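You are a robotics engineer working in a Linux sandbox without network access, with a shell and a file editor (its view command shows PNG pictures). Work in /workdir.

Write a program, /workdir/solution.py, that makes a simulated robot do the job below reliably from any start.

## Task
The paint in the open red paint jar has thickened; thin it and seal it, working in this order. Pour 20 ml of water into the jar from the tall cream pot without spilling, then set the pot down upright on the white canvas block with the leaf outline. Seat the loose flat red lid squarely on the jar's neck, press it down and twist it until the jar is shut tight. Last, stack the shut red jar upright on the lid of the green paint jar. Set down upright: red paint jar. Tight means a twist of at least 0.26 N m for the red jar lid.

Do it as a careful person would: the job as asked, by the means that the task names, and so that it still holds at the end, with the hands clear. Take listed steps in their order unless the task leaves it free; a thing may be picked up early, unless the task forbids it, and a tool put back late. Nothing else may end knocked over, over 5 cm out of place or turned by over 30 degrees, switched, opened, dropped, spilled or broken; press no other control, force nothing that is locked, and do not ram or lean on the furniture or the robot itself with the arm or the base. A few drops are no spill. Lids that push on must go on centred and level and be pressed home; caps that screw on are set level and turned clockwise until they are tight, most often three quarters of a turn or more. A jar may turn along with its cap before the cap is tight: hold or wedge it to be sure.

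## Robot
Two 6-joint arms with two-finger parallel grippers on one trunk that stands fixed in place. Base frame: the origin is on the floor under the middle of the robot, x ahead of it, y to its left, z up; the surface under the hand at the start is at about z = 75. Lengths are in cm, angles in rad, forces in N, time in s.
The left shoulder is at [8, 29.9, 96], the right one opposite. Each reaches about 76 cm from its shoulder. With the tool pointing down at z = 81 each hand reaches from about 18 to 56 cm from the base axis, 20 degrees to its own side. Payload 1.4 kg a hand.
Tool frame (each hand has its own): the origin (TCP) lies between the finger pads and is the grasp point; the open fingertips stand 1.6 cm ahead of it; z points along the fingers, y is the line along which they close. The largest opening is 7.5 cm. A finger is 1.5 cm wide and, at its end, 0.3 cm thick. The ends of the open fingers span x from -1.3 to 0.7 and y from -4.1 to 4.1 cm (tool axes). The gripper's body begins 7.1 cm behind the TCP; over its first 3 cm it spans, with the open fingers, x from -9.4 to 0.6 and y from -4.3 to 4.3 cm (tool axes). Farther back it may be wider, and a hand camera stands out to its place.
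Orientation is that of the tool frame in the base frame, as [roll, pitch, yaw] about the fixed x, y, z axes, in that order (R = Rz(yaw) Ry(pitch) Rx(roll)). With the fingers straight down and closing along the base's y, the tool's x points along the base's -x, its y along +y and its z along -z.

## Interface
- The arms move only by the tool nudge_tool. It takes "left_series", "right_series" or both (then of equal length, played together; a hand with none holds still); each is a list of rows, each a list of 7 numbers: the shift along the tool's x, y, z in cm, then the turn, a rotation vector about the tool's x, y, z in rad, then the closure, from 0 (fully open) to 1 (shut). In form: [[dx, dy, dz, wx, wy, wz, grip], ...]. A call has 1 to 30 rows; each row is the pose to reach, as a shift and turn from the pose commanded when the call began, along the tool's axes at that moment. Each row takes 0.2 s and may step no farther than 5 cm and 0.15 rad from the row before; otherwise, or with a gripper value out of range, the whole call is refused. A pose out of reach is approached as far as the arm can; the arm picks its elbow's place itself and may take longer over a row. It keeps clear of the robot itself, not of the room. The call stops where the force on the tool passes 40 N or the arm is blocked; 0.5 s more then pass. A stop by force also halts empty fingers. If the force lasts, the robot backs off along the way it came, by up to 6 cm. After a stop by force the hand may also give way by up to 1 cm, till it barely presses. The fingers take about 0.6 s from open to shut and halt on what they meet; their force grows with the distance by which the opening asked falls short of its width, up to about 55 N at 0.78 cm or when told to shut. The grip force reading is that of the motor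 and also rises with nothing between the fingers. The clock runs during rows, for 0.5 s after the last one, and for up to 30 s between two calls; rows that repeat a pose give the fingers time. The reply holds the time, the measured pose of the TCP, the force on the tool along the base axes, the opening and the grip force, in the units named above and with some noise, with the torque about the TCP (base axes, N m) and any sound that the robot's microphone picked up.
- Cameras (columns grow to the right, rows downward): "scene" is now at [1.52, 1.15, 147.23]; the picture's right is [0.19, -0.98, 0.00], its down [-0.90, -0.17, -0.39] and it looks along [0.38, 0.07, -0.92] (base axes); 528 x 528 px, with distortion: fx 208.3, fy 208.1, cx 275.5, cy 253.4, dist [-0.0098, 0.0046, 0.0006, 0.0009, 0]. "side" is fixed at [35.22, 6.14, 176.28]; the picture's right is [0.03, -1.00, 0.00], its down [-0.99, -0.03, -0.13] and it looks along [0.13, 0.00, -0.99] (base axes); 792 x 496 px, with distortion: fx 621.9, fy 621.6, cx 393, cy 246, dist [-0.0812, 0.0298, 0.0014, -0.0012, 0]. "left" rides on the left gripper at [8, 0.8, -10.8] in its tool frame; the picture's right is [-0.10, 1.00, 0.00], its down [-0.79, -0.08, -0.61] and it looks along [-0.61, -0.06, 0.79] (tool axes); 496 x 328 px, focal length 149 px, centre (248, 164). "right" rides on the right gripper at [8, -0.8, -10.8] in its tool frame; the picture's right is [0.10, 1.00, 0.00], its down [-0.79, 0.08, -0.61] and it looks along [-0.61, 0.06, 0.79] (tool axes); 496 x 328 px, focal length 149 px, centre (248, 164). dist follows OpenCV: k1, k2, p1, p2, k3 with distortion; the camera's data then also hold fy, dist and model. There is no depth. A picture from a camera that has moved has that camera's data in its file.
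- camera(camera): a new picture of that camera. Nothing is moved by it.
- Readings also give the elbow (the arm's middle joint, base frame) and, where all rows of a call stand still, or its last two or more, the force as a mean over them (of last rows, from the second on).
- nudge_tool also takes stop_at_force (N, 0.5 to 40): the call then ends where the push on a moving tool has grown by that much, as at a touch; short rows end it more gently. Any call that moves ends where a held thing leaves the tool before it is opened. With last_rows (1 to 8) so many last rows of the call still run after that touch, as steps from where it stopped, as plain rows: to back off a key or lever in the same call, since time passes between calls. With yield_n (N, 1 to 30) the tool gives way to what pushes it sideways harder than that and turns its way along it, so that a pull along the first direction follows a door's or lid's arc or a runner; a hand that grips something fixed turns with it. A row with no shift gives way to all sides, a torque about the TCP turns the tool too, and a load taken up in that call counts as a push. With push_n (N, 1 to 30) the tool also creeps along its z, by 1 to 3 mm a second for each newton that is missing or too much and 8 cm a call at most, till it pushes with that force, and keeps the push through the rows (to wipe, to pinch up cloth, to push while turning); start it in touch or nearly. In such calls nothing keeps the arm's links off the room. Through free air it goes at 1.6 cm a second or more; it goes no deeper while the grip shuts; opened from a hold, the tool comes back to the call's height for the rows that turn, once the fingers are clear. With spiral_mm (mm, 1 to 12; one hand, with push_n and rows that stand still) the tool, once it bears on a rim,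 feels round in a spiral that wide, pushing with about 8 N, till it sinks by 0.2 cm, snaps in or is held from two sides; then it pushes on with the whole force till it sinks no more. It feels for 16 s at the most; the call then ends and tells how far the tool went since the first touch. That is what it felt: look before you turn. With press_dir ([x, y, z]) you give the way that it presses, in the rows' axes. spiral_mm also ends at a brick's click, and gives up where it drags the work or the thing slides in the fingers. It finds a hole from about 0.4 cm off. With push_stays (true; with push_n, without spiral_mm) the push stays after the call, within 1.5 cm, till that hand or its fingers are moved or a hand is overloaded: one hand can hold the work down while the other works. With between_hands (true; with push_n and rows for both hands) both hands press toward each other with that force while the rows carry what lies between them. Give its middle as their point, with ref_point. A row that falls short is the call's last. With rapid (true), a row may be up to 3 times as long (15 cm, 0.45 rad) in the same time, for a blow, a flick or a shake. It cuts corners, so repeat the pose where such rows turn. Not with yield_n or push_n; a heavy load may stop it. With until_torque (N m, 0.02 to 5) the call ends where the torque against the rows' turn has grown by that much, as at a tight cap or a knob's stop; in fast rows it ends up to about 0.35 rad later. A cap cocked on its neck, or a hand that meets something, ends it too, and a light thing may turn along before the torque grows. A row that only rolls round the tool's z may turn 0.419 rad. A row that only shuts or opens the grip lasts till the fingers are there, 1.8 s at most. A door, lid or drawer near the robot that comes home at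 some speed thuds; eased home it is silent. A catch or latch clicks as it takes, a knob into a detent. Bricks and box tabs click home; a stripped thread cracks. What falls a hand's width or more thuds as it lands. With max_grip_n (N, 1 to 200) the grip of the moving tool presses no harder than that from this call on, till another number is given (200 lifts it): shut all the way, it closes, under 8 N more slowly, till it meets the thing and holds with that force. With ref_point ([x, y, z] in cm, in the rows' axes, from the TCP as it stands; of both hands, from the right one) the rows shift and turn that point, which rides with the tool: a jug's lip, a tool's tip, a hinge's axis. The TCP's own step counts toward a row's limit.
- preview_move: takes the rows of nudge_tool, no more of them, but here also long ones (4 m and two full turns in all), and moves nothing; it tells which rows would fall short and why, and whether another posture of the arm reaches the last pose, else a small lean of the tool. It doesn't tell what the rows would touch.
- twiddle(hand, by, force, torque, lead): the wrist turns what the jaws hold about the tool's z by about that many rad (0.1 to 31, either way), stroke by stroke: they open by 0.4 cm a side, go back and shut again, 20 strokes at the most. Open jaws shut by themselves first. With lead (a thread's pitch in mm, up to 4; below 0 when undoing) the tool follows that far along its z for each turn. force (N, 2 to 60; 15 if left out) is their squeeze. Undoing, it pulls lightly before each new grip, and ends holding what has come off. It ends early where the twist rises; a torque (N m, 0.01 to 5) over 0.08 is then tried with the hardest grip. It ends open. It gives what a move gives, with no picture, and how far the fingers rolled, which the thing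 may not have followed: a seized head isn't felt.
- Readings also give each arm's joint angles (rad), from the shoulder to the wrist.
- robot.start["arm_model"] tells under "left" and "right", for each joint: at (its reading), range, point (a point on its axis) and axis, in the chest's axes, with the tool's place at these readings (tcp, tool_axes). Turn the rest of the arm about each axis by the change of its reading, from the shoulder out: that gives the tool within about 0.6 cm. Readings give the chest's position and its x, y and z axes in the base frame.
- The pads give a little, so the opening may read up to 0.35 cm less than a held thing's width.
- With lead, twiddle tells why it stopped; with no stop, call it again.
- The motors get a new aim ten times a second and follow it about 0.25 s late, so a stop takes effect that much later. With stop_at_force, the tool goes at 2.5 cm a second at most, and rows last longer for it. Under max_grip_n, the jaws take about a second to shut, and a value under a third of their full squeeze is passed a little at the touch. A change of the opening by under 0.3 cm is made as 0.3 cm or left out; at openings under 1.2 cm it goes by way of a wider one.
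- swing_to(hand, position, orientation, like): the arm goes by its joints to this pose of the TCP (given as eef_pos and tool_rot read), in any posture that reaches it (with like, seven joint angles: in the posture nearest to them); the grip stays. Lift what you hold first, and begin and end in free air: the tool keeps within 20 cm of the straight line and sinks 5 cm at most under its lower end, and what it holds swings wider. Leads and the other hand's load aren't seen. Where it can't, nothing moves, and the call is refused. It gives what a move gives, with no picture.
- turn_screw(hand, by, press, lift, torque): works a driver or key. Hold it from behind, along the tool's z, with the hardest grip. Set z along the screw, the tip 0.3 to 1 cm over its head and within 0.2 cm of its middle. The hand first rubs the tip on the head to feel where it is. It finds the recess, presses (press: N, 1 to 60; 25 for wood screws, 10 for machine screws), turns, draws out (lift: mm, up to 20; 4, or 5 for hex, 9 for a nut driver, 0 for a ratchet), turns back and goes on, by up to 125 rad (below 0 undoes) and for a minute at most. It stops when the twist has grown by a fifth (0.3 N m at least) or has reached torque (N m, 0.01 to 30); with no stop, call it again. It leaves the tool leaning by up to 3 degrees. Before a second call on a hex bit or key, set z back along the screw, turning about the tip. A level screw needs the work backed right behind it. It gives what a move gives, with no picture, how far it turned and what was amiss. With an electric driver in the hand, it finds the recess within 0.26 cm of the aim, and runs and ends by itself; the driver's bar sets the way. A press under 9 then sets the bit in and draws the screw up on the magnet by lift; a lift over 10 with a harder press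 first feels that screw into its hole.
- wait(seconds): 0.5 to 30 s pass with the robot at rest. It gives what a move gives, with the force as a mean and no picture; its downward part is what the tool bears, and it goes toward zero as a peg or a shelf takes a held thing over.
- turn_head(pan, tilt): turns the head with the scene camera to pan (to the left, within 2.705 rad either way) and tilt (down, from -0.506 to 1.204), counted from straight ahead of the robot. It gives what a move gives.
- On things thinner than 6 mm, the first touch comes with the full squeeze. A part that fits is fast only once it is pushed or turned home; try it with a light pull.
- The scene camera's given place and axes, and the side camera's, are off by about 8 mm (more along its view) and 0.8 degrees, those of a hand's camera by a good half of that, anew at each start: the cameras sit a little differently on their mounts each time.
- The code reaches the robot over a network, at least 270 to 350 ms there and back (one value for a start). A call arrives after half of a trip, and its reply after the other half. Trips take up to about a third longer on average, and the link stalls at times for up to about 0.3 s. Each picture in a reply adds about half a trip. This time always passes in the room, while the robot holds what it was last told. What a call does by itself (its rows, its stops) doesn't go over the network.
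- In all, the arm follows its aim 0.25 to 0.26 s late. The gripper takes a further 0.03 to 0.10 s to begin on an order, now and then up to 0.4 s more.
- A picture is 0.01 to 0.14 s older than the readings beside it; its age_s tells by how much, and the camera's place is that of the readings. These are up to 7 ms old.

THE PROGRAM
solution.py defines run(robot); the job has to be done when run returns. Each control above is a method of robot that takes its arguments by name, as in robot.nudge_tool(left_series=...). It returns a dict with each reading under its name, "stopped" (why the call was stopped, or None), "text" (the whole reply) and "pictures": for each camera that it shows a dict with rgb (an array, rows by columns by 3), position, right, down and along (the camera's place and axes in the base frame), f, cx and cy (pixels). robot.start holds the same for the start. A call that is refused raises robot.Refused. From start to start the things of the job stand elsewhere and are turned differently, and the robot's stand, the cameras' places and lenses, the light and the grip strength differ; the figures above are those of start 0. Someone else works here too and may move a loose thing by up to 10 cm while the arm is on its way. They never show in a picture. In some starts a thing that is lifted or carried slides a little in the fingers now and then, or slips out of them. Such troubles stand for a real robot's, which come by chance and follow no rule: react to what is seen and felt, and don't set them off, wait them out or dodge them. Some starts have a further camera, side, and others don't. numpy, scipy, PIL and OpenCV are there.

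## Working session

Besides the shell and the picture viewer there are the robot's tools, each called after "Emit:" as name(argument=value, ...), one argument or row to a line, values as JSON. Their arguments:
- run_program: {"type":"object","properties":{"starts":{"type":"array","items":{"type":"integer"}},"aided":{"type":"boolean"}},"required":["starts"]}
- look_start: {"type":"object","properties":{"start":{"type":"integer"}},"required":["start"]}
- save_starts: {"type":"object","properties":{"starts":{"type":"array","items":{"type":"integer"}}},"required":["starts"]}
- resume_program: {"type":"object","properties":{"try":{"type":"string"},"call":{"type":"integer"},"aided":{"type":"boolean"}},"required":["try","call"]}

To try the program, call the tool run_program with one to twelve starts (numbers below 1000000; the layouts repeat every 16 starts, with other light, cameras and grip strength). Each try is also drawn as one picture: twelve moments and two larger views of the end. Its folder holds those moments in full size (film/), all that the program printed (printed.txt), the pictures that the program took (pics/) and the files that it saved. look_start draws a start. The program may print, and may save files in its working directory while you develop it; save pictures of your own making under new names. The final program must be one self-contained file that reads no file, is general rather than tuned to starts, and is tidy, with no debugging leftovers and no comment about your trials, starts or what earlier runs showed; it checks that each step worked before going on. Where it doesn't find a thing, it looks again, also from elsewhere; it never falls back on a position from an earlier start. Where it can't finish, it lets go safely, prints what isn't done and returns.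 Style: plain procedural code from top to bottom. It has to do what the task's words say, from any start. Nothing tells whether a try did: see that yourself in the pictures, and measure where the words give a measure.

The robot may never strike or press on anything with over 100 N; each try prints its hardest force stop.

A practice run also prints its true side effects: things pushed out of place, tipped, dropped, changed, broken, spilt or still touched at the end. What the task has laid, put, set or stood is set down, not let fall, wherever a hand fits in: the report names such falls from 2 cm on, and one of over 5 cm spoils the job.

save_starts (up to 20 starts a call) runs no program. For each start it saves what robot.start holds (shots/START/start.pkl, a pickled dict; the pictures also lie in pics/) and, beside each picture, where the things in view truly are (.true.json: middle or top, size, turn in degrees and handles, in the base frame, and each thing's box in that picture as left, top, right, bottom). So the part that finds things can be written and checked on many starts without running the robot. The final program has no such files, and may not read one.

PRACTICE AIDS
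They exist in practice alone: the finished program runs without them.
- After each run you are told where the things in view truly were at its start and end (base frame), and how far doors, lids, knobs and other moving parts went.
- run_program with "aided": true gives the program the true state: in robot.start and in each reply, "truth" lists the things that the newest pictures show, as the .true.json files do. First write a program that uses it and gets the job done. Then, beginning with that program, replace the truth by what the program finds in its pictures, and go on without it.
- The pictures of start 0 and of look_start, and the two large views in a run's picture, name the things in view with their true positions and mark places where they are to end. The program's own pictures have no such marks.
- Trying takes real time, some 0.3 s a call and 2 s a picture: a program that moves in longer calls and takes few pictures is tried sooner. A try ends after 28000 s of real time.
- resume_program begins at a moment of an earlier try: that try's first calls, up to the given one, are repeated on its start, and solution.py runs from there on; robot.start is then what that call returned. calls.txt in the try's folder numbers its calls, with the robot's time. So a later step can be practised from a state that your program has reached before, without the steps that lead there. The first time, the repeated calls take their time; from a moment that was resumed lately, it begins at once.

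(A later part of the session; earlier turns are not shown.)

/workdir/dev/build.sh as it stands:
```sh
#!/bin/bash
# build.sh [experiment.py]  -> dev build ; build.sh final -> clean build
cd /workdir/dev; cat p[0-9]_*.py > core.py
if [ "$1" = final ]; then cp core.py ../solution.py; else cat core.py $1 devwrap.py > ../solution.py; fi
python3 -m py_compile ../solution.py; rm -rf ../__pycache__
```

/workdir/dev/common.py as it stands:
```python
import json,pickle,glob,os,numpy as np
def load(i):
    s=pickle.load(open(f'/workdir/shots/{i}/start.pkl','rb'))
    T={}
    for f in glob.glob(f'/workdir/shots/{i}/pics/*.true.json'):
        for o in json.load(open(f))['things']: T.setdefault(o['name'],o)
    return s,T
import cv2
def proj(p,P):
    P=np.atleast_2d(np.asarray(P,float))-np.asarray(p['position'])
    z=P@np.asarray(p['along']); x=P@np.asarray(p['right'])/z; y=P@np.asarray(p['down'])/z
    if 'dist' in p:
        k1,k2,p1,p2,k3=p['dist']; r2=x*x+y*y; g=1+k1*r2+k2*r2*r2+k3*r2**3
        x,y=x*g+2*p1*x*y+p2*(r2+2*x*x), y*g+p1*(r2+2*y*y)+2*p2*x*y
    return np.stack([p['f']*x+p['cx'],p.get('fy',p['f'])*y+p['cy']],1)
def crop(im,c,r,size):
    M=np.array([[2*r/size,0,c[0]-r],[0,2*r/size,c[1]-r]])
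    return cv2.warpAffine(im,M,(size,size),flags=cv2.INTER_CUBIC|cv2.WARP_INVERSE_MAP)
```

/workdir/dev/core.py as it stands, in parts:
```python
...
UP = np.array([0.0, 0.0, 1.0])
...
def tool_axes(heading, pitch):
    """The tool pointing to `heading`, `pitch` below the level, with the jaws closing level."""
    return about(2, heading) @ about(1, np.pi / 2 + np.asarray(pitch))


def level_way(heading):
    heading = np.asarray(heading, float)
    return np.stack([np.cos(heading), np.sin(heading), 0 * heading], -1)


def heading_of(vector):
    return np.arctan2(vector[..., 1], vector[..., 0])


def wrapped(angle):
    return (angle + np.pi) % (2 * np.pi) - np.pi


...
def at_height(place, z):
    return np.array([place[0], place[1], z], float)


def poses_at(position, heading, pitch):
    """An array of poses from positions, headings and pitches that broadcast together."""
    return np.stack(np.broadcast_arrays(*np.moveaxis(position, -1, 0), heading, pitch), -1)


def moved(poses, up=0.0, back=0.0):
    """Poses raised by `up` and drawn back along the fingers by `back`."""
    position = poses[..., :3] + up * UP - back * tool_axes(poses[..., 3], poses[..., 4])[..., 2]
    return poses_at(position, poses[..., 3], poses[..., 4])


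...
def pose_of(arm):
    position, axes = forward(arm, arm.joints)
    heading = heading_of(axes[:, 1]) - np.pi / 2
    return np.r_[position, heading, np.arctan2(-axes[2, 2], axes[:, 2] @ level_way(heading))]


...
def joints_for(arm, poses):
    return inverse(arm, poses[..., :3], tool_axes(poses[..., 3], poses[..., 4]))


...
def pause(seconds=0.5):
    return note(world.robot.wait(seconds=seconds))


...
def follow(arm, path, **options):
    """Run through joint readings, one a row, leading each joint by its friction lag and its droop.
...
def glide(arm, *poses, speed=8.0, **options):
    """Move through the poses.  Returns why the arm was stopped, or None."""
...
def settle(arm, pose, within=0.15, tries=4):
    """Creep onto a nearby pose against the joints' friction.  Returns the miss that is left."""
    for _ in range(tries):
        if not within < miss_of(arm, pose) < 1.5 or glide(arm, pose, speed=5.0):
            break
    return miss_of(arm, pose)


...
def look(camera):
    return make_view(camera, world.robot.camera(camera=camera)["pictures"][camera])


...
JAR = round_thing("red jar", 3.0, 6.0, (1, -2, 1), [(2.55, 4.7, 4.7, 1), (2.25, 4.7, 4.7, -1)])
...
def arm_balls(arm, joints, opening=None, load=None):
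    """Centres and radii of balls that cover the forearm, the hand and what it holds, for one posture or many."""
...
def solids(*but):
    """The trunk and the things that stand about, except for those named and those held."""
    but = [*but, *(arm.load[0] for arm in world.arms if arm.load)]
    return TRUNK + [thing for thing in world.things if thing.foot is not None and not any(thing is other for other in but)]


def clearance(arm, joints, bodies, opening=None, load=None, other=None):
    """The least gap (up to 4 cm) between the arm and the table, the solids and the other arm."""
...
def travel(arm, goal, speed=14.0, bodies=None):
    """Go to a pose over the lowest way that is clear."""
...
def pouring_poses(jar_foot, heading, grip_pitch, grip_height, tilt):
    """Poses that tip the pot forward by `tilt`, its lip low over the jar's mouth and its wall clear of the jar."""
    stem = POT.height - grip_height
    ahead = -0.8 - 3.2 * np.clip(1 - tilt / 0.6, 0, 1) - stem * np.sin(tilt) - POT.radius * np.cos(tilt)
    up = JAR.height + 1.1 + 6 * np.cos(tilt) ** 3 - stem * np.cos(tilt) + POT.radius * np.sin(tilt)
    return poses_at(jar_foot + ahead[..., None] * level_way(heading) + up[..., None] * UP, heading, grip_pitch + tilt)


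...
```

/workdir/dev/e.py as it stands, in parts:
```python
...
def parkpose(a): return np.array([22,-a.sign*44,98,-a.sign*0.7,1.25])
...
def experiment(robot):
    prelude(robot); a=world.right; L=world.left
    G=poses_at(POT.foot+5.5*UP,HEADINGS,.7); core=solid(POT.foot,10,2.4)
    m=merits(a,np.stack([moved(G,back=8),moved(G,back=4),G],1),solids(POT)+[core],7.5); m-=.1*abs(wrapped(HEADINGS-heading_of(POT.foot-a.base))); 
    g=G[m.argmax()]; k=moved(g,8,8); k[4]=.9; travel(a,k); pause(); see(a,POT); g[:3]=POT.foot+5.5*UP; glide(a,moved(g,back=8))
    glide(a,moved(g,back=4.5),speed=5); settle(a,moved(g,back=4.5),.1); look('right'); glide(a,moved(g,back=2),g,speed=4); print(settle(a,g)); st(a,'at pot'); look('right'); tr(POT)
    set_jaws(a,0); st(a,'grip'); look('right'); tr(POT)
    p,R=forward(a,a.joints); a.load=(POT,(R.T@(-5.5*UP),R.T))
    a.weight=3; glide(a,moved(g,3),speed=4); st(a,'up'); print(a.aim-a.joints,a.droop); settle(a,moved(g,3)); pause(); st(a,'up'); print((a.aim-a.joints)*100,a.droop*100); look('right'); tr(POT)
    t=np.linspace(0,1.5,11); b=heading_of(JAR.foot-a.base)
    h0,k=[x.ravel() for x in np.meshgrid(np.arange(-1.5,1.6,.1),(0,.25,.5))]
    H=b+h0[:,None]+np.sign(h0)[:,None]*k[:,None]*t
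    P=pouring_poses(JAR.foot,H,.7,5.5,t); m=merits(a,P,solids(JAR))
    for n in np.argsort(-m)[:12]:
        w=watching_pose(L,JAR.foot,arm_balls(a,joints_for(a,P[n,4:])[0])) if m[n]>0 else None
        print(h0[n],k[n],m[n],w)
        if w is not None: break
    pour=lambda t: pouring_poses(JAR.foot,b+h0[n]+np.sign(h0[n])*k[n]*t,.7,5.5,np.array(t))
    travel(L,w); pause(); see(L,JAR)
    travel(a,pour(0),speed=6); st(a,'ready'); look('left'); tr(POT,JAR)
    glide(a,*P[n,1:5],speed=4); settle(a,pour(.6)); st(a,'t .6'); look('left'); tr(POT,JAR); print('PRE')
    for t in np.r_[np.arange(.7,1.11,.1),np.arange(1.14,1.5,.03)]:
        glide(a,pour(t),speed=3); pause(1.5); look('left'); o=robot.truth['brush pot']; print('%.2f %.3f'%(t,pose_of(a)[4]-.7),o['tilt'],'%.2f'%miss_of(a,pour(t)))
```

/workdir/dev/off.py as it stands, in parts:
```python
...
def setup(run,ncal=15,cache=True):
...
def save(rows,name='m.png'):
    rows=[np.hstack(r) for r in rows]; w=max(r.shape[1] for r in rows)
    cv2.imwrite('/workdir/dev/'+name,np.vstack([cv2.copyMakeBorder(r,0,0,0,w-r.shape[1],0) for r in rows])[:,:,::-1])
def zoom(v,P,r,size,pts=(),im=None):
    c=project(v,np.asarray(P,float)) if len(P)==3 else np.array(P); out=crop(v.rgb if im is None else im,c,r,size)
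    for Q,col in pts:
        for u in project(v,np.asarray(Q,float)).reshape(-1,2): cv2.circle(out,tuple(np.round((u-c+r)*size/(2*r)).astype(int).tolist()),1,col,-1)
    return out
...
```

View /workdir/dev/m.png

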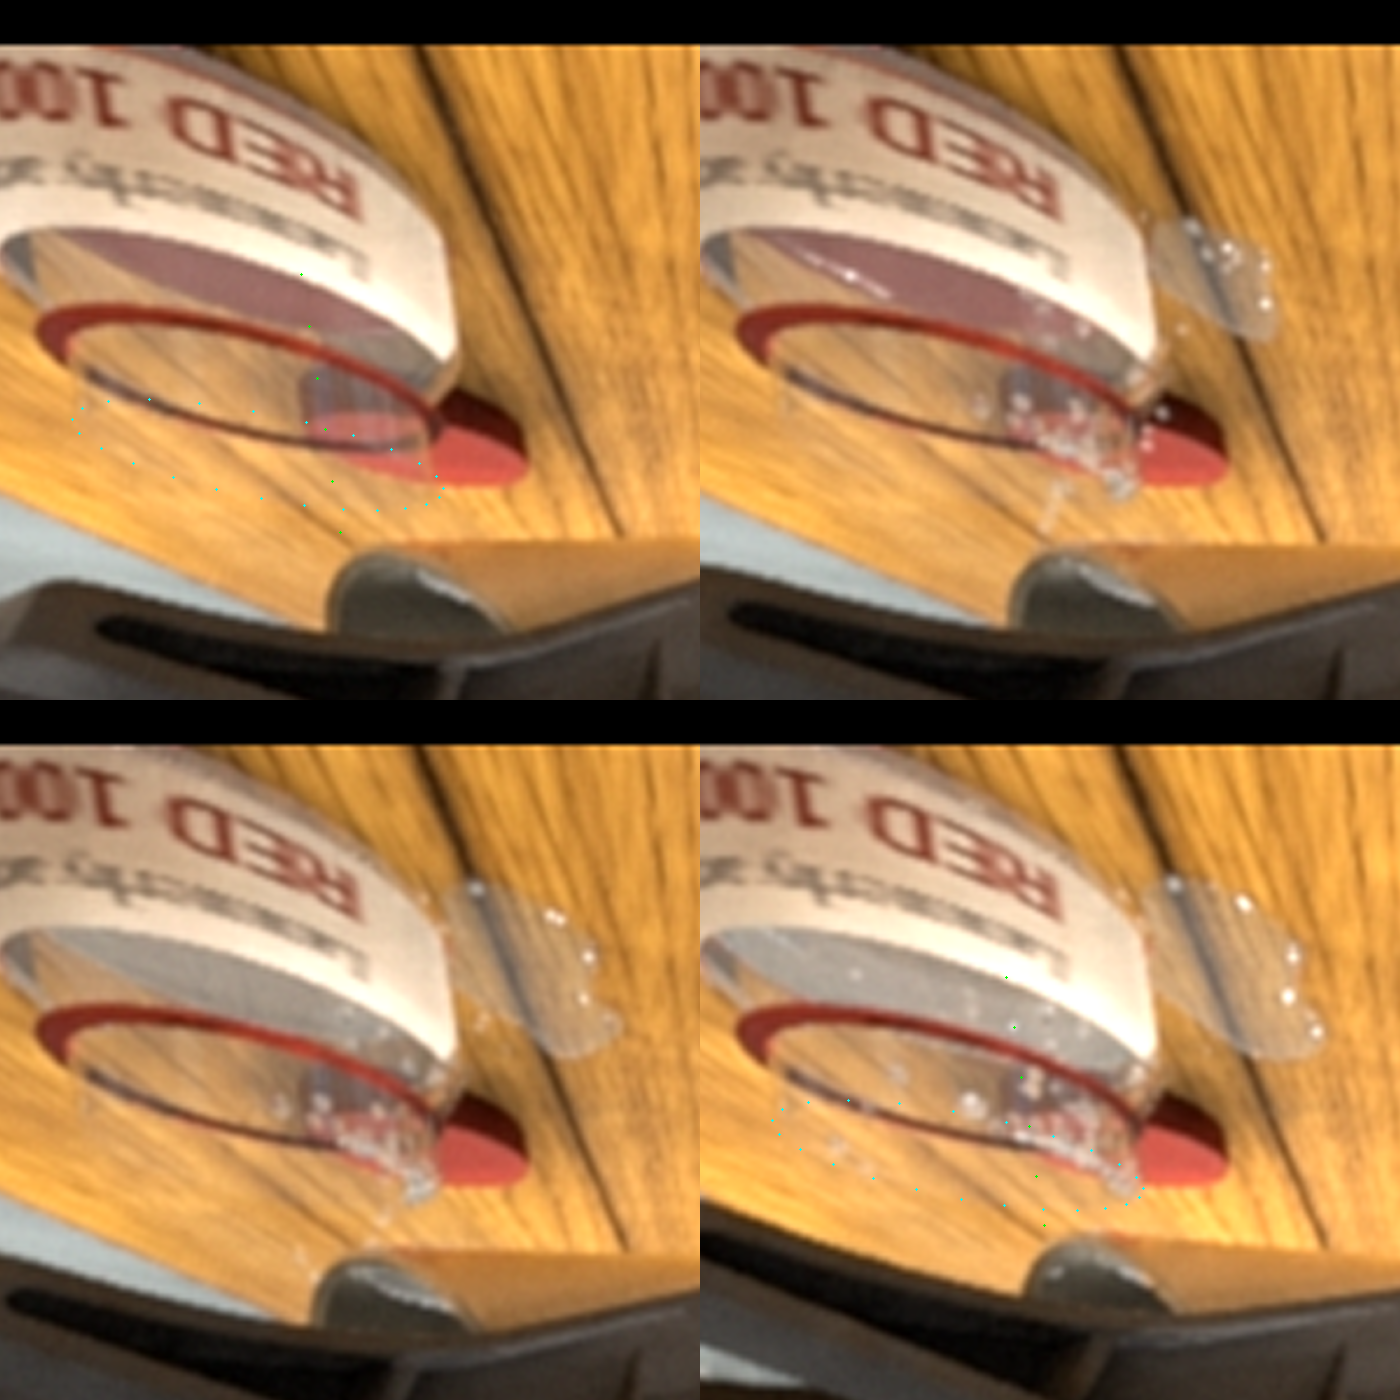

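```bash
cd /workdir/dev; python3 - <<'EOF'
s=open('e7.py').read()
s=s[:s.index("    for t in np.r_[np.arange(.7,1.11")]
s+='''    def pour2(t,f):
        p=pour(t); p[:3]+=(f+.8)*level_way(p[3])+UP*max(0,.5+(2.4+f)/np.tan(t)-1.1-6*np.cos(t)**3); return p
    glide(a,pour(.8),pour2(1.0,0),pour2(1.2,.7),speed=3); settle(a,pour2(1.2,.7),.1); look('left')
    for t in np.arange(1.23,1.39,.03):
        glide(a,pour2(t,.7),speed=3); look('left'); pause(1.5); look('left'); o=robot.truth['brush pot']; print('%.2f %.3f'%(t,pose_of(a)[4]-.7),o['tilt'],o['centre'],(pose_of(a)-pour2(t,.7))[:3])
    glide(a,pour2(1.2,.7),pour2(1.0,0),pour(.8),pour(.4),pour(0),speed=4); look('left'); print('BACK')
    travel(a,np.array([48,-20,84,.2,.7]),speed=8)
    for side,d,rise,askew,pitch in [(-1.9,15,.02,0,.68),(-1.9,16,.8,0,1.0),(-1.9,16,1.0,0,1.0),(-.9,20,.02,0.5,.68),(-.2,16,.05,0.,.68),(.4,16,.05,-.4,.68),(.4,17,.3,-.4,.68),(.4,16,.8,-.4,1.0)]:
        R=tool_axes(side+askew,pitch); cam=JAR.foot+3*UP-d*(np.cos(rise)*level_way(side)-np.sin(rise)*UP)
        try: travel(L,poses_at(cam-R@L.mount[0],side+askew,pitch)); pause(); look('left')
        except Trouble as e: print(e)
    print('VIEWED')
'''
open('e7.py','w').write(s)
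EOF
cat x0.py e7.py > e.py; ./build.sh e.py
```

```text
(no output)
```

Emit:
resume_program(
  try="013_start13",
  call=80,
  aided=true,
)

```text
start 13: the program ran to its end; ended at 278 s after 60 calls; force stops 0; side effects: brush pot is still touched; picture: runs/015_start13/film.png
truly, at the start (base frame, cm): brush pot middle [40.4, -11.2, 80.0], turned -41.0 degrees; red paint jar middle [37.1, 8.5, 78.0], turned -173.0 degrees; leaf canvas block middle [34.2, -31.2, 75.8], turned 76.0 degrees; green paint jar middle [58.0, -9.3, 78.0], turned -45.0 degrees; red jar lid middle [37.0, -1.3, 75.7], turned 180.0 degrees; green jar lid middle [58.0, -9.3, 80.6], turned -45.0 degrees
truly, at the end (base frame, cm): brush pot middle [48.2, -19.0, 83.6], turned -60.0 degrees; red paint jar middle [37.3, 9.6, 78.0], turned -176.0 degrees; leaf canvas block middle [34.2, -31.2, 75.8], turned 76.0 degrees; green paint jar middle [58.0, -9.3, 78.0], turned -45.0 degrees; red jar lid middle [37.0, -1.3, 75.7], turned 180.0 degrees; green jar lid middle [58.0, -9.3, 80.6], turned -45.0 degrees; juice cup middle [68.6, -21.0, 79.9], turned 180.0 degrees; yellow jar lid middle [68.0, -10.5, 80.6], turned -36.0 degrees; yellow paint jar middle [68.0, -10.5, 78.0], turned -36.0 degrees; water bottle middle [78.2, -30.6, 89.4], turned 158.0 degrees; green bottle cap middle [78.2, -30.6, 103.3], turned 158.0 degrees; bottle side tripod leg middle [77.2, -48.8, 76.3], turned to -0.0 degrees (shut 0.0, open 72.0); pink rinse cup middle [86.9, -41.1, 80.0], turned 180.0 degrees
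truly, parts that move: bottle side tripod leg turns from 0 (shut) to 72 (open) degrees: -0 at the start, -0 to -0 on the way, -0 at the end
#80     pot [41.8, 3.6, 83.5] y54 t35  red jar [37.1, 8.5, 78.0] y-173 t0 
#80 PRE
#91 1.23 1.222 70 [41.1, 5.2, 84.4] [-0.41 -0.22 -0.2 ]
#95 1.26 1.261 72 [41.3, 5.7, 84.6] [-0.2   0.29 -0.05]
#99 1.29 1.289 74 [41.0, 5.6, 84.8] [-0.48  0.05  0.08]
#103 1.32 1.321 75 [41.2, 5.5, 84.8] [-0.21 -0.08  0.05]
#107 1.35 1.351 77 [41.0, 5.7, 84.9] [-0.4   0.02 -0.02]
#111 1.38 1.380 79 [41.1, 6.0, 85.1] [-0.27  0.24  0.1 ]
#114 BACK
#140 VIEWED
#140 cpu 13
```

```bash
cd /workdir/dev; cat > t10.py <<'EOF'
from off import *
import sys
D,V,T=setup(sys.argv[1]); vs=[v for v in V if v.camera=='left' and v.call>=int(sys.argv[2])]
c=at_height(T['red paint jar']['centre'],79.5)+[0,-.5,0]
ims=[zoom(v,c,62,260,im=np.clip(v.rgb*1.25,0,255).astype(np.uint8))[::-1,::-1].copy() for v in vs]
for im,v in zip(ims,vs): cv2.putText(im,str(v.call),(2,14),0,.5,(0,255,255))
save([ims[k:k+6] for k in range(0,len(ims),6)])
EOF
python3 t10.py 015_start13 81
```

```text
calibration: 105 pairs of pictures agree within 0.50 px
```

View /workdir/dev/m.png

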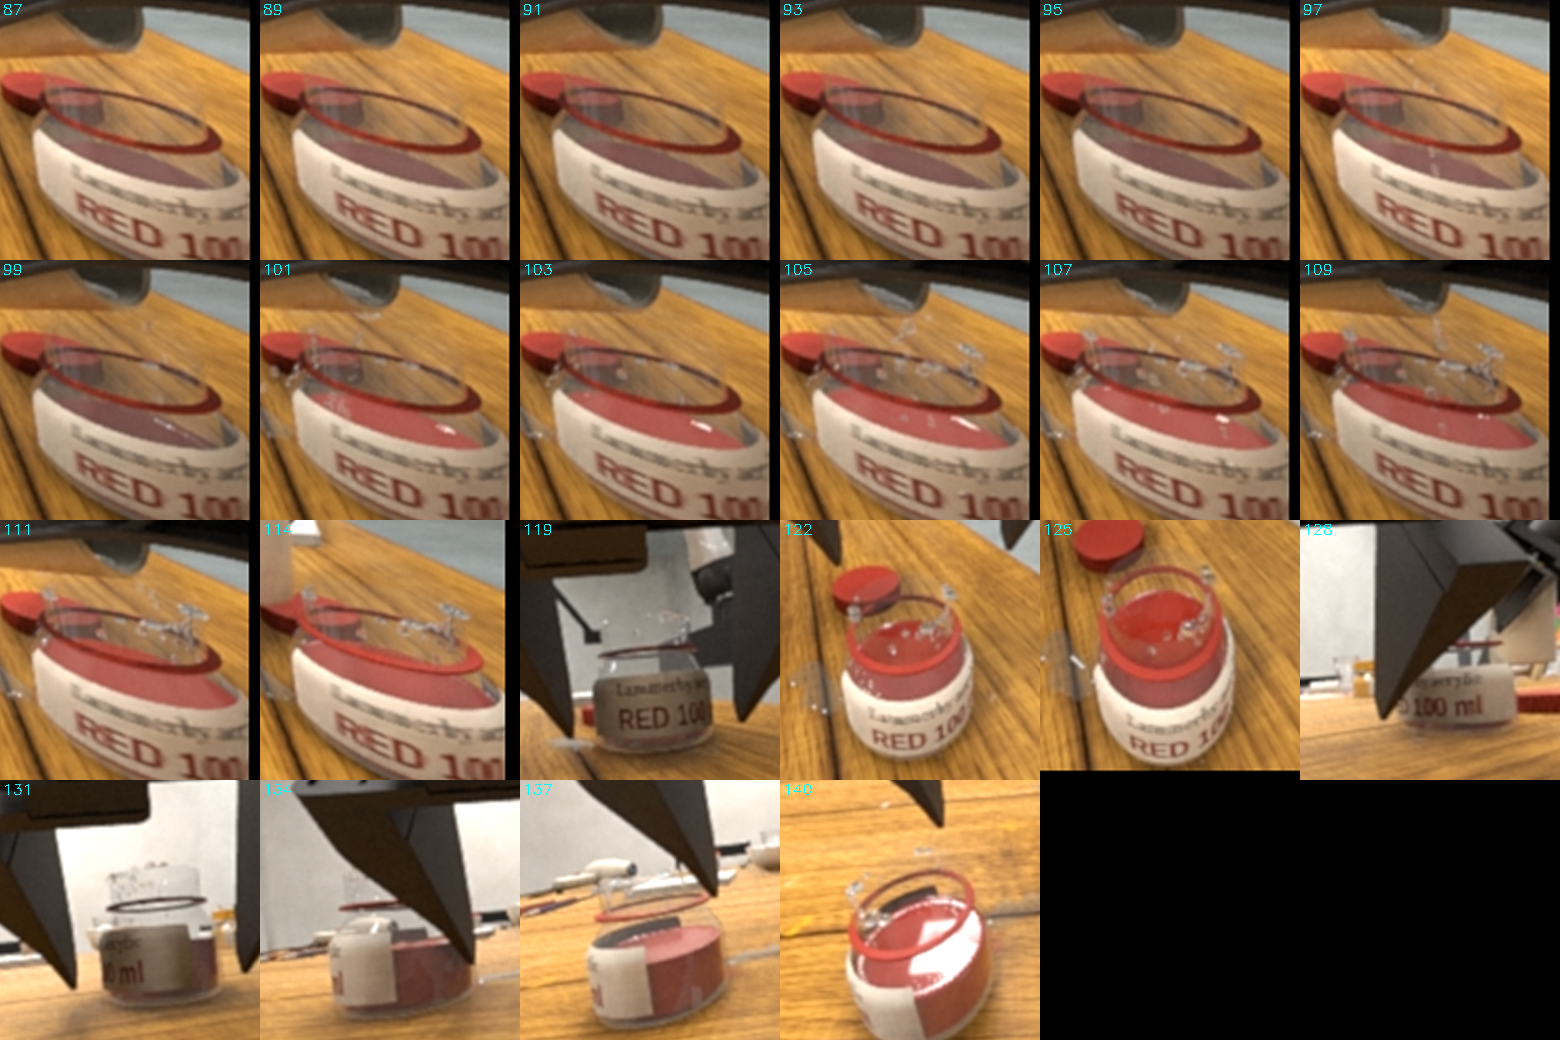

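```bash
cd /workdir/dev; cp e7.py e7a.py; python3 - <<'EOF'
s=open('e7.py').read()
s=s[:s.index("    def pour2")]
s+='''    glide(a,pour(.3),pour(0),speed=5)
    spot=np.array([46,-8,75.]); h=2.2; hi=lambda t: moved(pouring_poses(spot,h,.7,5.5,np.array(t)),2.5)
    side=h-np.pi/2-np.pi; R=tool_axes(side+.8,.62); cam=spot+7*UP-19*level_way(side)
    print(joints_for(L,poses_at(cam-R@L.mount[0],side+.8,.62))[1],joints_for(a,hi(np.array([0,1.5])))[1])
    travel(a,hi(0.4),speed=8); glide(a,hi(.8),hi(1.2),speed=5); settle(a,hi(1.2))
    other=arm_balls(a,joints_for(a,hi(np.array([1.2,1.4,1.6])))[0]); best=None
    for side in h+np.array([np.pi/2,-np.pi/2,np.pi/2+.3,-np.pi/2+.3,np.pi/2-.3,-np.pi/2-.3]):
      for ask in(.8,-.8):
        for d in(16,19,22,25):
            R=tool_axes(side+ask,.62); w=poses_at(spot+8*UP-d*level_way(side)-R@L.mount[0],side+ask,.62); q,room=joints_for(L,w)
            if best is None and room>.05 and clearance(L,q,solids(),other=other)>1.2: best=w; print(side-h,ask,d)
    travel(L,best); pause(); look('left'); print('SET')
    for t in (1.26,1.29,1.32,1.40):
        follow(a,joints_for(a,hi(t))[0])
        for k in range(5): look('left')
        pause(2); look('left'); print('%.2f %.3f'%(t,pose_of(a)[4]-.7))
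    glide(a,hi(1.65),speed=3); pause(4); look('left')
'''
open('e7.py','w').write(s)
EOF
cat x0.py e7.py > e.py; ./build.sh e.py
```

```text
(no output)
```

Emit:
resume_program(
  try="013_start13",
  call=80,
  aided=false,
)

```text
start 13: the program crashed; ended at 189 s after 7 calls; force stops 0; side effects: brush pot tipped; brush pot is still touched; picture: runs/016_start13/film.png
truly, at the start (base frame, cm): brush pot middle [40.4, -11.2, 80.0], turned -41.0 degrees; red paint jar middle [37.1, 8.5, 78.0], turned -173.0 degrees; leaf canvas block middle [34.2, -31.2, 75.8], turned 76.0 degrees; green paint jar middle [58.0, -9.3, 78.0], turned -45.0 degrees; red jar lid middle [37.0, -1.3, 75.7], turned 180.0 degrees; green jar lid middle [58.0, -9.3, 80.6], turned -45.0 degrees
truly, at the end (base frame, cm): brush pot middle [50.8, -12.1, 86.5], turned 45.0 degrees; red paint jar middle [37.1, 8.5, 78.0], turned -173.0 degrees; leaf canvas block middle [34.2, -31.2, 75.8], turned 76.0 degrees; green paint jar middle [58.0, -9.3, 78.0], turned -45.0 degrees; green jar lid middle [58.0, -9.3, 80.6], turned -45.0 degrees; yellow jar lid middle [68.0, -10.5, 80.6], turned -36.0 degrees; yellow paint jar middle [68.0, -10.5, 78.0], turned -36.0 degrees; red jar lid middle [37.0, -1.3, 75.7], turned 180.0 degrees; juice cup middle [68.6, -21.0, 79.9], turned 180.0 degrees; water bottle middle [78.2, -30.6, 89.4], turned 158.0 degrees; flower canvas block middle [84.0, 23.0, 75.8], turned -87.0 degrees; green bottle cap middle [78.2, -30.6, 103.3], turned 158.0 degrees; blue round brush middle [77.5, 42.0, 75.5], turned -175.0 degrees; red round brush middle [77.3, 46.1, 75.5], turned -175.0 degrees; sponge middle [58.0, 57.0, 76.6]; black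 round brush middle [77.1, 50.2, 75.5], turned -175.0 degrees
#80     pot [41.8, 3.6, 83.5] y54 t35  red jar [37.1, 8.5, 78.0] y-173 t0 
#80 PRE
#81 -1.0 [-1.    0.53]
#87 cpu 12
Traceback (most recent call last):
  File "solution.py", line 724, in run
    try: _main(rec)
         ~~~~~^^^^^
  File "solution.py", line 681, in experiment
    travel(L,best); pause(); look('left'); print('SET')
    ~~~~~~^^^^^^^^
  File "solution.py", line 566, in travel
    z = min(here[2], goal[2]) + rise
                     ~~~~^^^
TypeError: 'NoneType' object is not subscriptable
```

```bash
cd /workdir/dev; cat > t12.py <<'EOF'
from off import *
import sys
D,V,T=setup(sys.argv[1]); vs=[v for v in V if v.camera=='left' and v.call>=int(sys.argv[2])]
c=np.array(eval(sys.argv[3]))
ims=[zoom(v,c,62,260,[(np.linspace(at_height(c,75),at_height(c,85),11),(0,255,0))] if k==0 else [],im=np.clip(v.rgb*1.25,0,255).astype(np.uint8))[::-1,::-1].copy() for k,v in enumerate(vs)]
for im,v in zip(ims,vs): cv2.putText(im,str(v.call),(2,14),0,.5,(0,255,255))
save([ims[k:k+6] for k in range(0,min(len(ims),24),6)])
EOF
python3 t12.py 016_start13 81 '[46.5,-8.6,80.5]'; tail -36 ../runs/016_start13/calls.txt | head -16
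```

```text
calibration: 105 pairs of pictures agree within 0.50 px
52 111.3 s nudge_tool
53 113.3 s nudge_tool
54 114.3 s nudge_tool
55 115.3 s nudge_tool
56 116.3 s nudge_tool
57 117.3 s nudge_tool
58 117.6 s camera
59 120.2 s nudge_tool
60 121.2 s nudge_tool
61 122.2 s nudge_tool
62 122.5 s camera
63 124.4 s nudge_tool
64 124.7 s camera
65 126.9 s nudge_tool
66 127.9 s nudge_tool
67 129.2 s waitTraceback (most recent call last):
  File "/workdir/dev/t12.py", line 7, in <module>
    save([ims[k:k+6] for k in range(0,min(len(ims),24),6)])
    ~~~~^^^^^^^^^^^^^^^^^^^^^^^^^^^^^^^^^^^^^^^^^^^^^^^^^^^
  File "/workdir/dev/off.py", line 22, in save
    rows=[np.hstack(r) for r in rows]; w=max(r.shape[1] for r in rows)
                                         ~~~^^^^^^^^^^^^^^^^^^^^^^^^^^
ValueError: max() iterable argument is empty
```

View /workdir/dev/m.png

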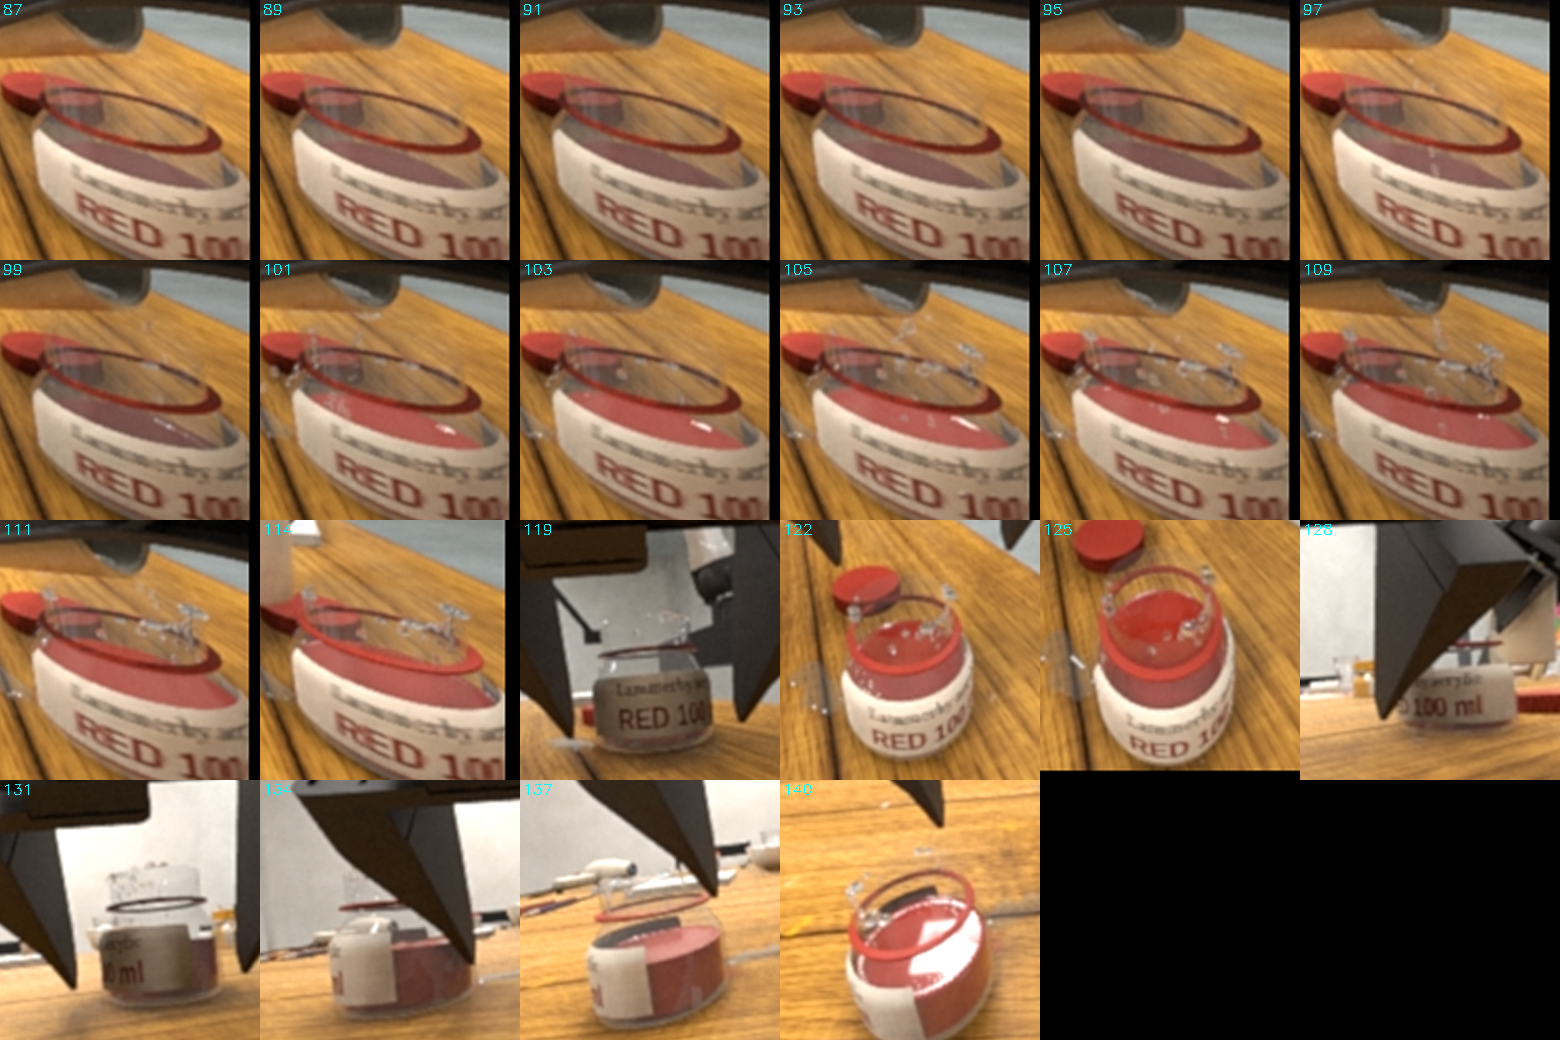

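```bash
cd /workdir/dev; python3 - <<'EOF'
s=open('e7.py').read()
a=s.index("    spot=np.array([46"); b=s.index("    travel(L,best)")
s=s[:a]+'''    opts=[]
    for spot in ([44,-3,75.],[40,-12,75.],[46,-10,75.],[32,-10,75.],[44,2,75.]):
      for h in np.arange(-1.5,2.8,.25):
        P=moved(pouring_poses(np.array(spot),h,.7,5.5,np.array([1.1,1.4,1.6])),2.5); q,room=joints_for(a,P)
        if room.min()<.05 or clearance(a,q,solids(),other=(np.zeros((1,3)),np.ones(1))).min()<1: continue
        other=arm_balls(a,q)
        for ds in np.array([np.pi/2,-np.pi/2,np.pi/2+.25,-np.pi/2+.25,np.pi/2-.25,-np.pi/2-.25]):
          for ask in(.85,-.85):
            for d in(17,20,23):
                side=h+ds; R=tool_axes(side+ask,.6); w=poses_at(spot+8.5*UP-d*level_way(side)-R@L.mount[0],side+ask,.6); q,room=joints_for(L,w)
                if room>.05 and clearance(L,q,solids(),other=other)>1.2: opts.append((d+8*abs(np.cos(ds)),spot,h,ds,list(w)))
    _,spot,h,ds,best=min(opts); print(min(opts)[:4]); best=np.array(best); spot=np.array(spot)
    hi=lambda t: moved(pouring_poses(spot,h,.7,5.5,np.array(t)),2.5)
    travel(L,parkpose(L)); k=hi(.6); k[3]=heading_of(spot-a.base)+.7*wrapped(h-heading_of(spot-a.base)); travel(a,k,speed=8); glide(a,hi(.9),hi(1.2),speed=5); settle(a,hi(1.2))
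'''+s[b:]
open('e7.py','w').write(s)
EOF
cat x0.py e7.py > e.py; ./build.sh e.py
```

```text
(no output)
```

Emit:
resume_program(
  try="013_start13",
  call=80,
)

```text
start 13: the program crashed; ended at 202 s after 6 calls; force stops 0; side effects: brush pot tipped; brush pot is still touched; picture: runs/017_start13/film.png
truly, at the start (base frame, cm): brush pot middle [40.4, -11.2, 80.0], turned -41.0 degrees; red paint jar middle [37.1, 8.5, 78.0], turned -173.0 degrees; leaf canvas block middle [34.2, -31.2, 75.8], turned 76.0 degrees; green paint jar middle [58.0, -9.3, 78.0], turned -45.0 degrees; red jar lid middle [37.0, -1.3, 75.7], turned 180.0 degrees; green jar lid middle [58.0, -9.3, 80.6], turned -45.0 degrees
truly, at the end (base frame, cm): brush pot middle [39.9, -4.3, 86.6], turned -168.0 degrees; red paint jar middle [37.1, 8.5, 78.0], turned -173.0 degrees; leaf canvas block middle [34.2, -31.2, 75.8], turned 76.0 degrees; green paint jar middle [58.0, -9.3, 78.0], turned -45.0 degrees; red jar lid middle [37.0, -1.3, 75.7], turned 180.0 degrees; green jar lid middle [58.0, -9.3, 80.6], turned -45.0 degrees; yellow jar lid middle [68.0, -10.5, 80.6], turned -36.0 degrees; yellow paint jar middle [68.0, -10.5, 78.0], turned -36.0 degrees; juice cup middle [68.6, -21.0, 79.9], turned 180.0 degrees; sponge middle [58.0, 57.0, 76.6]
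#80     pot [41.8, 3.6, 83.5] y54 t35  red jar [37.1, 8.5, 78.0] y-173 t0 
#80 PRE
#81 (np.float64(20.0), [40, -12, 75.0], np.float64(-1.5), np.float64(1.5707963267948966))
#86 cpu 13
Traceback (most recent call last):
  File "solution.py", line 728, in run
    try: _main(rec)
         ~~~~~^^^^^
  File "solution.py", line 685, in experiment
    travel(L,best); pause(); look('left'); print('SET')
    ~~~~~~^^^^^^^^
  File "solution.py", line 574, in travel
    raise Trouble(f"the {arm.name} hand has no clear way to {np.round(goal[:3], 1)}")
<run_path>.Trouble: the left hand has no clear way to [ 29.  -23.3  83.8]
```

```bash
cd /workdir/dev; sed -i 's/np.arange(-1.5,2.8,.25)/np.arange(0.75,2.8,.25)/; s/\[32,-10,75.\],/[32,-10,75.],[46,12,75.],[36,-8,75.],[30,2,75.],/; s/for d in(17,20,23)/for d in(17,20,23,26)/' e7.py; cat x0.py e7.py > e.py; ./build.sh e.py
```

```text
(no output)
```

Emit:
resume_program(
  try="013_start13",
  call=80,
)

```text
start 13: the program crashed; ended at 195 s after 8 calls; force stops 0; side effects: brush pot tipped; brush pot is still touched; picture: runs/018_start13/film.png
truly, at the start (base frame, cm): brush pot middle [40.4, -11.2, 80.0], turned -41.0 degrees; red paint jar middle [37.1, 8.5, 78.0], turned -173.0 degrees; leaf canvas block middle [34.2, -31.2, 75.8], turned 76.0 degrees; green paint jar middle [58.0, -9.3, 78.0], turned -45.0 degrees; red jar lid middle [37.0, -1.3, 75.7], turned 180.0 degrees; green jar lid middle [58.0, -9.3, 80.6], turned -45.0 degrees
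truly, at the end (base frame, cm): brush pot middle [41.9, -17.7, 86.8], turned 19.0 degrees; red paint jar middle [37.1, 8.5, 78.0], turned -173.0 degrees; leaf canvas block middle [34.2, -31.2, 75.8], turned 76.0 degrees; green paint jar middle [58.0, -9.3, 78.0], turned -45.0 degrees; green jar lid middle [58.0, -9.3, 80.6], turned -45.0 degrees; red jar lid middle [37.0, -1.3, 75.7], turned 180.0 degrees; yellow jar lid middle [68.0, -10.5, 80.6], turned -36.0 degrees; juice cup middle [68.6, -21.0, 79.9], turned 180.0 degrees; yellow paint jar middle [68.0, -10.5, 78.0], turned -36.0 degrees; water bottle middle [78.2, -30.6, 89.4], turned 158.0 degrees; green bottle cap middle [78.2, -30.6, 103.3], turned 158.0 degrees; sponge middle [58.0, 57.0, 76.6]
#80     pot [41.8, 3.6, 83.5] y54 t35  red jar [37.1, 8.5, 78.0] y-173 t0 
#80 PRE
#81 (np.float64(21.979231674036182), [40, -12, 75.0], np.float64(1.75), np.float64(-1.8207963267948966))
#88 cpu 12
Traceback (most recent call last):
  File "solution.py", line 728, in run
    try: _main(rec)
         ~~~~~^^^^^
  File "solution.py", line 685, in experiment
    travel(L,best); pause(); look('left'); print('SET')
    ~~~~~~^^^^^^^^
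  File "solution.py", line 574, in travel
    raise Trouble(f"the {arm.name} hand has no clear way to {np.round(goal[:3], 1)}")
<run_path>.Trouble: the left hand has no clear way to [ 27.5 -21.6  83.8]
```

```bash
cd /workdir/dev; python3 - <<'EOF'
s=open('e7.py').read()
a=s.index("    glide(a,pour(.3),pour(0),speed=5)"); b=s.index("    for t in (1.26,1.29")
s=s[:a]+'''    hi=lambda t: pour(t)+[5,-4.5,2.5,0,0]
    glide(a,hi(.6),hi(.9),hi(1.2),speed=5); settle(a,hi(1.2)); w=pose_of(L)+[2,-3,-4,0,0]; print(clearance(L,joints_for(L,w)[0],solids())); glide(L,w); pause(); look('left')
'''+s[b:]
open('e7.py','w').write(s)
EOF
cat x0.py e7.py > e.py; ./build.sh e.py
```

```text
(no output)
```

Emit:
resume_program(
  try="013_start13",
  call=80,
)

```text
start 13: the program crashed; ended at 191 s after 16 calls; force stops 0; side effects: brush pot tipped; brush pot is still touched; picture: runs/019_start13/film.png
truly, at the start (base frame, cm): brush pot middle [40.4, -11.2, 80.0], turned -41.0 degrees; red paint jar middle [37.1, 8.5, 78.0], turned -173.0 degrees; leaf canvas block middle [34.2, -31.2, 75.8], turned 76.0 degrees; green paint jar middle [58.0, -9.3, 78.0], turned -45.0 degrees; red jar lid middle [37.0, -1.3, 75.7], turned 180.0 degrees; green jar lid middle [58.0, -9.3, 80.6], turned -45.0 degrees
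truly, at the end (base frame, cm): brush pot middle [47.4, -0.2, 86.6], turned 54.0 degrees; red paint jar middle [37.1, 8.5, 78.0], turned -173.0 degrees; leaf canvas block middle [34.2, -31.2, 75.8], turned 76.0 degrees; green paint jar middle [58.0, -9.3, 78.0], turned -45.0 degrees; red jar lid middle [37.0, -1.3, 75.7], turned 180.0 degrees; green jar lid middle [58.0, -9.3, 80.6], turned -45.0 degrees; yellow jar lid middle [68.0, -10.5, 80.6], turned -36.0 degrees; yellow paint jar middle [68.0, -10.5, 78.0], turned -36.0 degrees; juice cup middle [68.6, -21.0, 79.9], turned 180.0 degrees; flower canvas block middle [84.0, 23.0, 75.8], turned -87.0 degrees; blue round brush middle [77.5, 42.0, 75.5], turned -175.0 degrees; red round brush middle [77.3, 46.1, 75.5], turned -175.0 degrees; rinse bowl middle [94.0, 4.5, 78.1], turned 180.0 degrees; sponge middle [58.0, 57.0, 76.6]; black round brush middle [77.1, 50.2, 75.5], turned -175.0 degrees; water bottle middle [78.2, -30.6, 89.4], turned 158.0 degrees
#80     pot [41.8, 3.6, 83.5] y54 t35  red jar [37.1, 8.5, 78.0] y-173 t0 
#80 PRE
#81   [81] the right forearm leant on something, up to 5 N : 
#85 2.414108014603421
#96 1.26 1.259
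#96 cpu 12
Traceback (most recent call last):
  File "solution.py", line 714, in run
    try: _main(rec)
         ~~~~~^^^^^
  File "solution.py", line 673, in experiment
    follow(a,joints_for(a,hi(t))[0])
                          ~~^^^
  File "solution.py", line 670, in <lambda>
    hi=lambda t: pour(t)+[5,-4.5,2.5,0,0]
                 ~~~~^^^
  File "solution.py", line 666, in <lambda>
    pour=lambda t: pouring_poses(JAR.foot,b+h0[n]+np.sign(h0[n])*k[n]*t,.7,5.5,np.array(t))
                                                                 ~^^^
TypeError: 'int' object is not subscriptable
```

```bash
cd /workdir/dev; python3 t12.py 019_start13 81 '[42.8,3.3,80.5]'; tail -36 ../runs/019_start13/calls.txt | head -14
```

```text
calibration: 105 pairs of pictures agree within 0.50 px
61 122.2 s nudge_tool
62 122.5 s camera
63 124.4 s nudge_tool
64 124.7 s camera
65 126.9 s nudge_tool
66 127.9 s nudge_tool
67 129.2 s wait
68 129.5 s camera
69 135.1 s nudge_tool
70 136.4 s wait
71 136.7 s camera
72 143.7 s nudge_tool
73 147.3 s nudge_tool
74 147.6 s camera
```

View /workdir/dev/m.png

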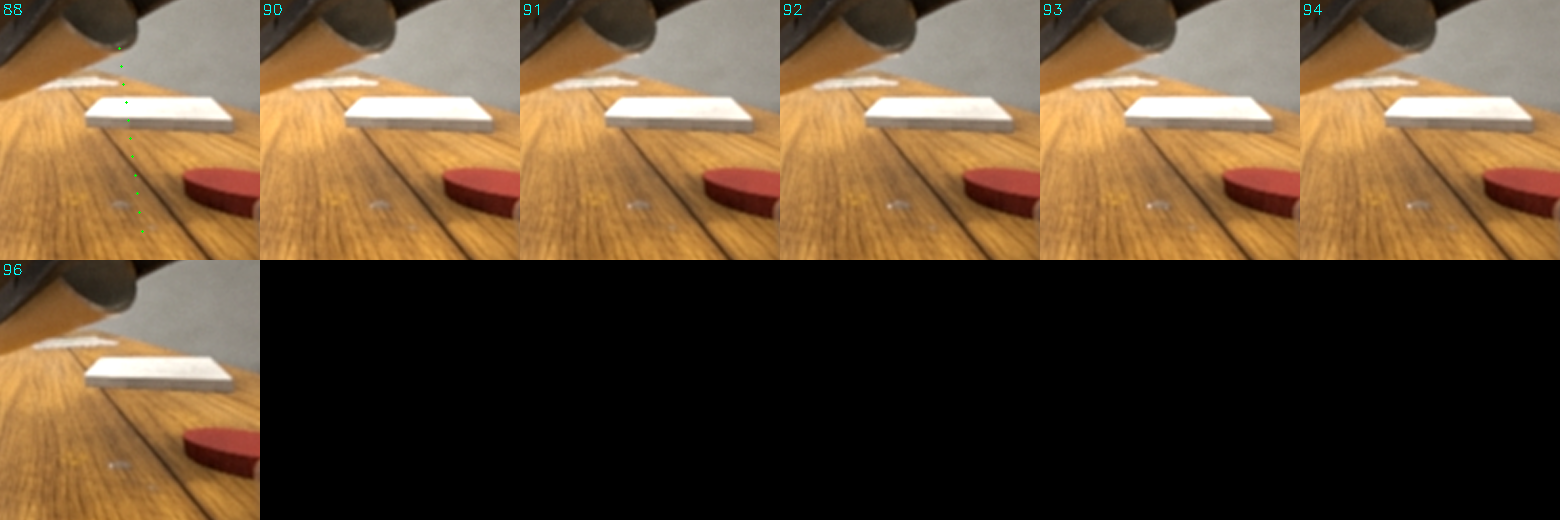

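```bash
cd /workdir/dev; sed -i "s/for k in range(5): look/for _ in range(5): look/; s/REPLAY=.*/REPLAY=('019_start13',96)/; s/(1.26,1.29,1.32,1.40)/(1.26,1.295,1.32,1.40)/" e7.py; cat x0.py e7.py > e.py; ./build.sh e.py
```

```text
(no output)
```

Emit:
resume_program(
  try="019_start13",
  call=96,
)

```text
start 13: the program ran to its end; ended at 230 s after 27 calls; force stops 0; side effects: brush pot tipped; spilled 55 ml or g; brush pot is still touched; something was spilt; picture: runs/020_start13/film.png
truly, at the start (base frame, cm): brush pot middle [40.4, -11.2, 80.0], turned -41.0 degrees; red paint jar middle [37.1, 8.5, 78.0], turned -173.0 degrees; leaf canvas block middle [34.2, -31.2, 75.8], turned 76.0 degrees; green paint jar middle [58.0, -9.3, 78.0], turned -45.0 degrees; red jar lid middle [37.0, -1.3, 75.7], turned 180.0 degrees; green jar lid middle [58.0, -9.3, 80.6], turned -45.0 degrees
truly, at the end (base frame, cm): brush pot middle [46.8, 1.4, 89.1], turned 53.0 degrees; red paint jar middle [37.1, 8.5, 78.0], turned -173.0 degrees; leaf canvas block middle [34.2, -31.2, 75.8], turned 76.0 degrees; green paint jar middle [58.0, -9.3, 78.0], turned -45.0 degrees; red jar lid middle [37.0, -1.3, 75.7], turned 180.0 degrees; green jar lid middle [58.0, -9.3, 80.6], turned -45.0 degrees; yellow jar lid middle [68.0, -10.5, 80.6], turned -36.0 degrees; yellow paint jar middle [68.0, -10.5, 78.0], turned -36.0 degrees; juice cup middle [68.6, -21.0, 79.9], turned 180.0 degrees; flower canvas block middle [84.0, 23.0, 75.8], turned -87.0 degrees; blue round brush middle [77.5, 42.0, 75.5], turned -175.0 degrees; red round brush middle [77.3, 46.1, 75.5], turned -175.0 degrees; rinse bowl middle [94.0, 4.5, 78.1], turned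 180.0 degrees; sponge middle [58.0, 57.0, 76.6]; black round brush middle [77.1, 50.2, 75.5], turned -175.0 degrees
#96 1.26 1.259
#104 1.29 1.295
#112 1.32 1.324
#120 1.40 1.399
#123 cpu 12
```

```bash
cd /workdir/dev; python3 t12.py 020_start13 97 '[42.8,3.3,80.5]'; tail -27 ../runs/020_start13/calls.txt | head -10
```

```text
calibration: 105 pairs of pictures agree within 0.50 px
97 202.2 s nudge_tool
98 202.5 s camera
99 203.0 s camera
100 203.4 s camera
101 203.9 s camera
102 204.3 s camera
103 207.3 s wait
104 207.6 s camera
105 208.7 s nudge_tool
106 209.1 s camera
```

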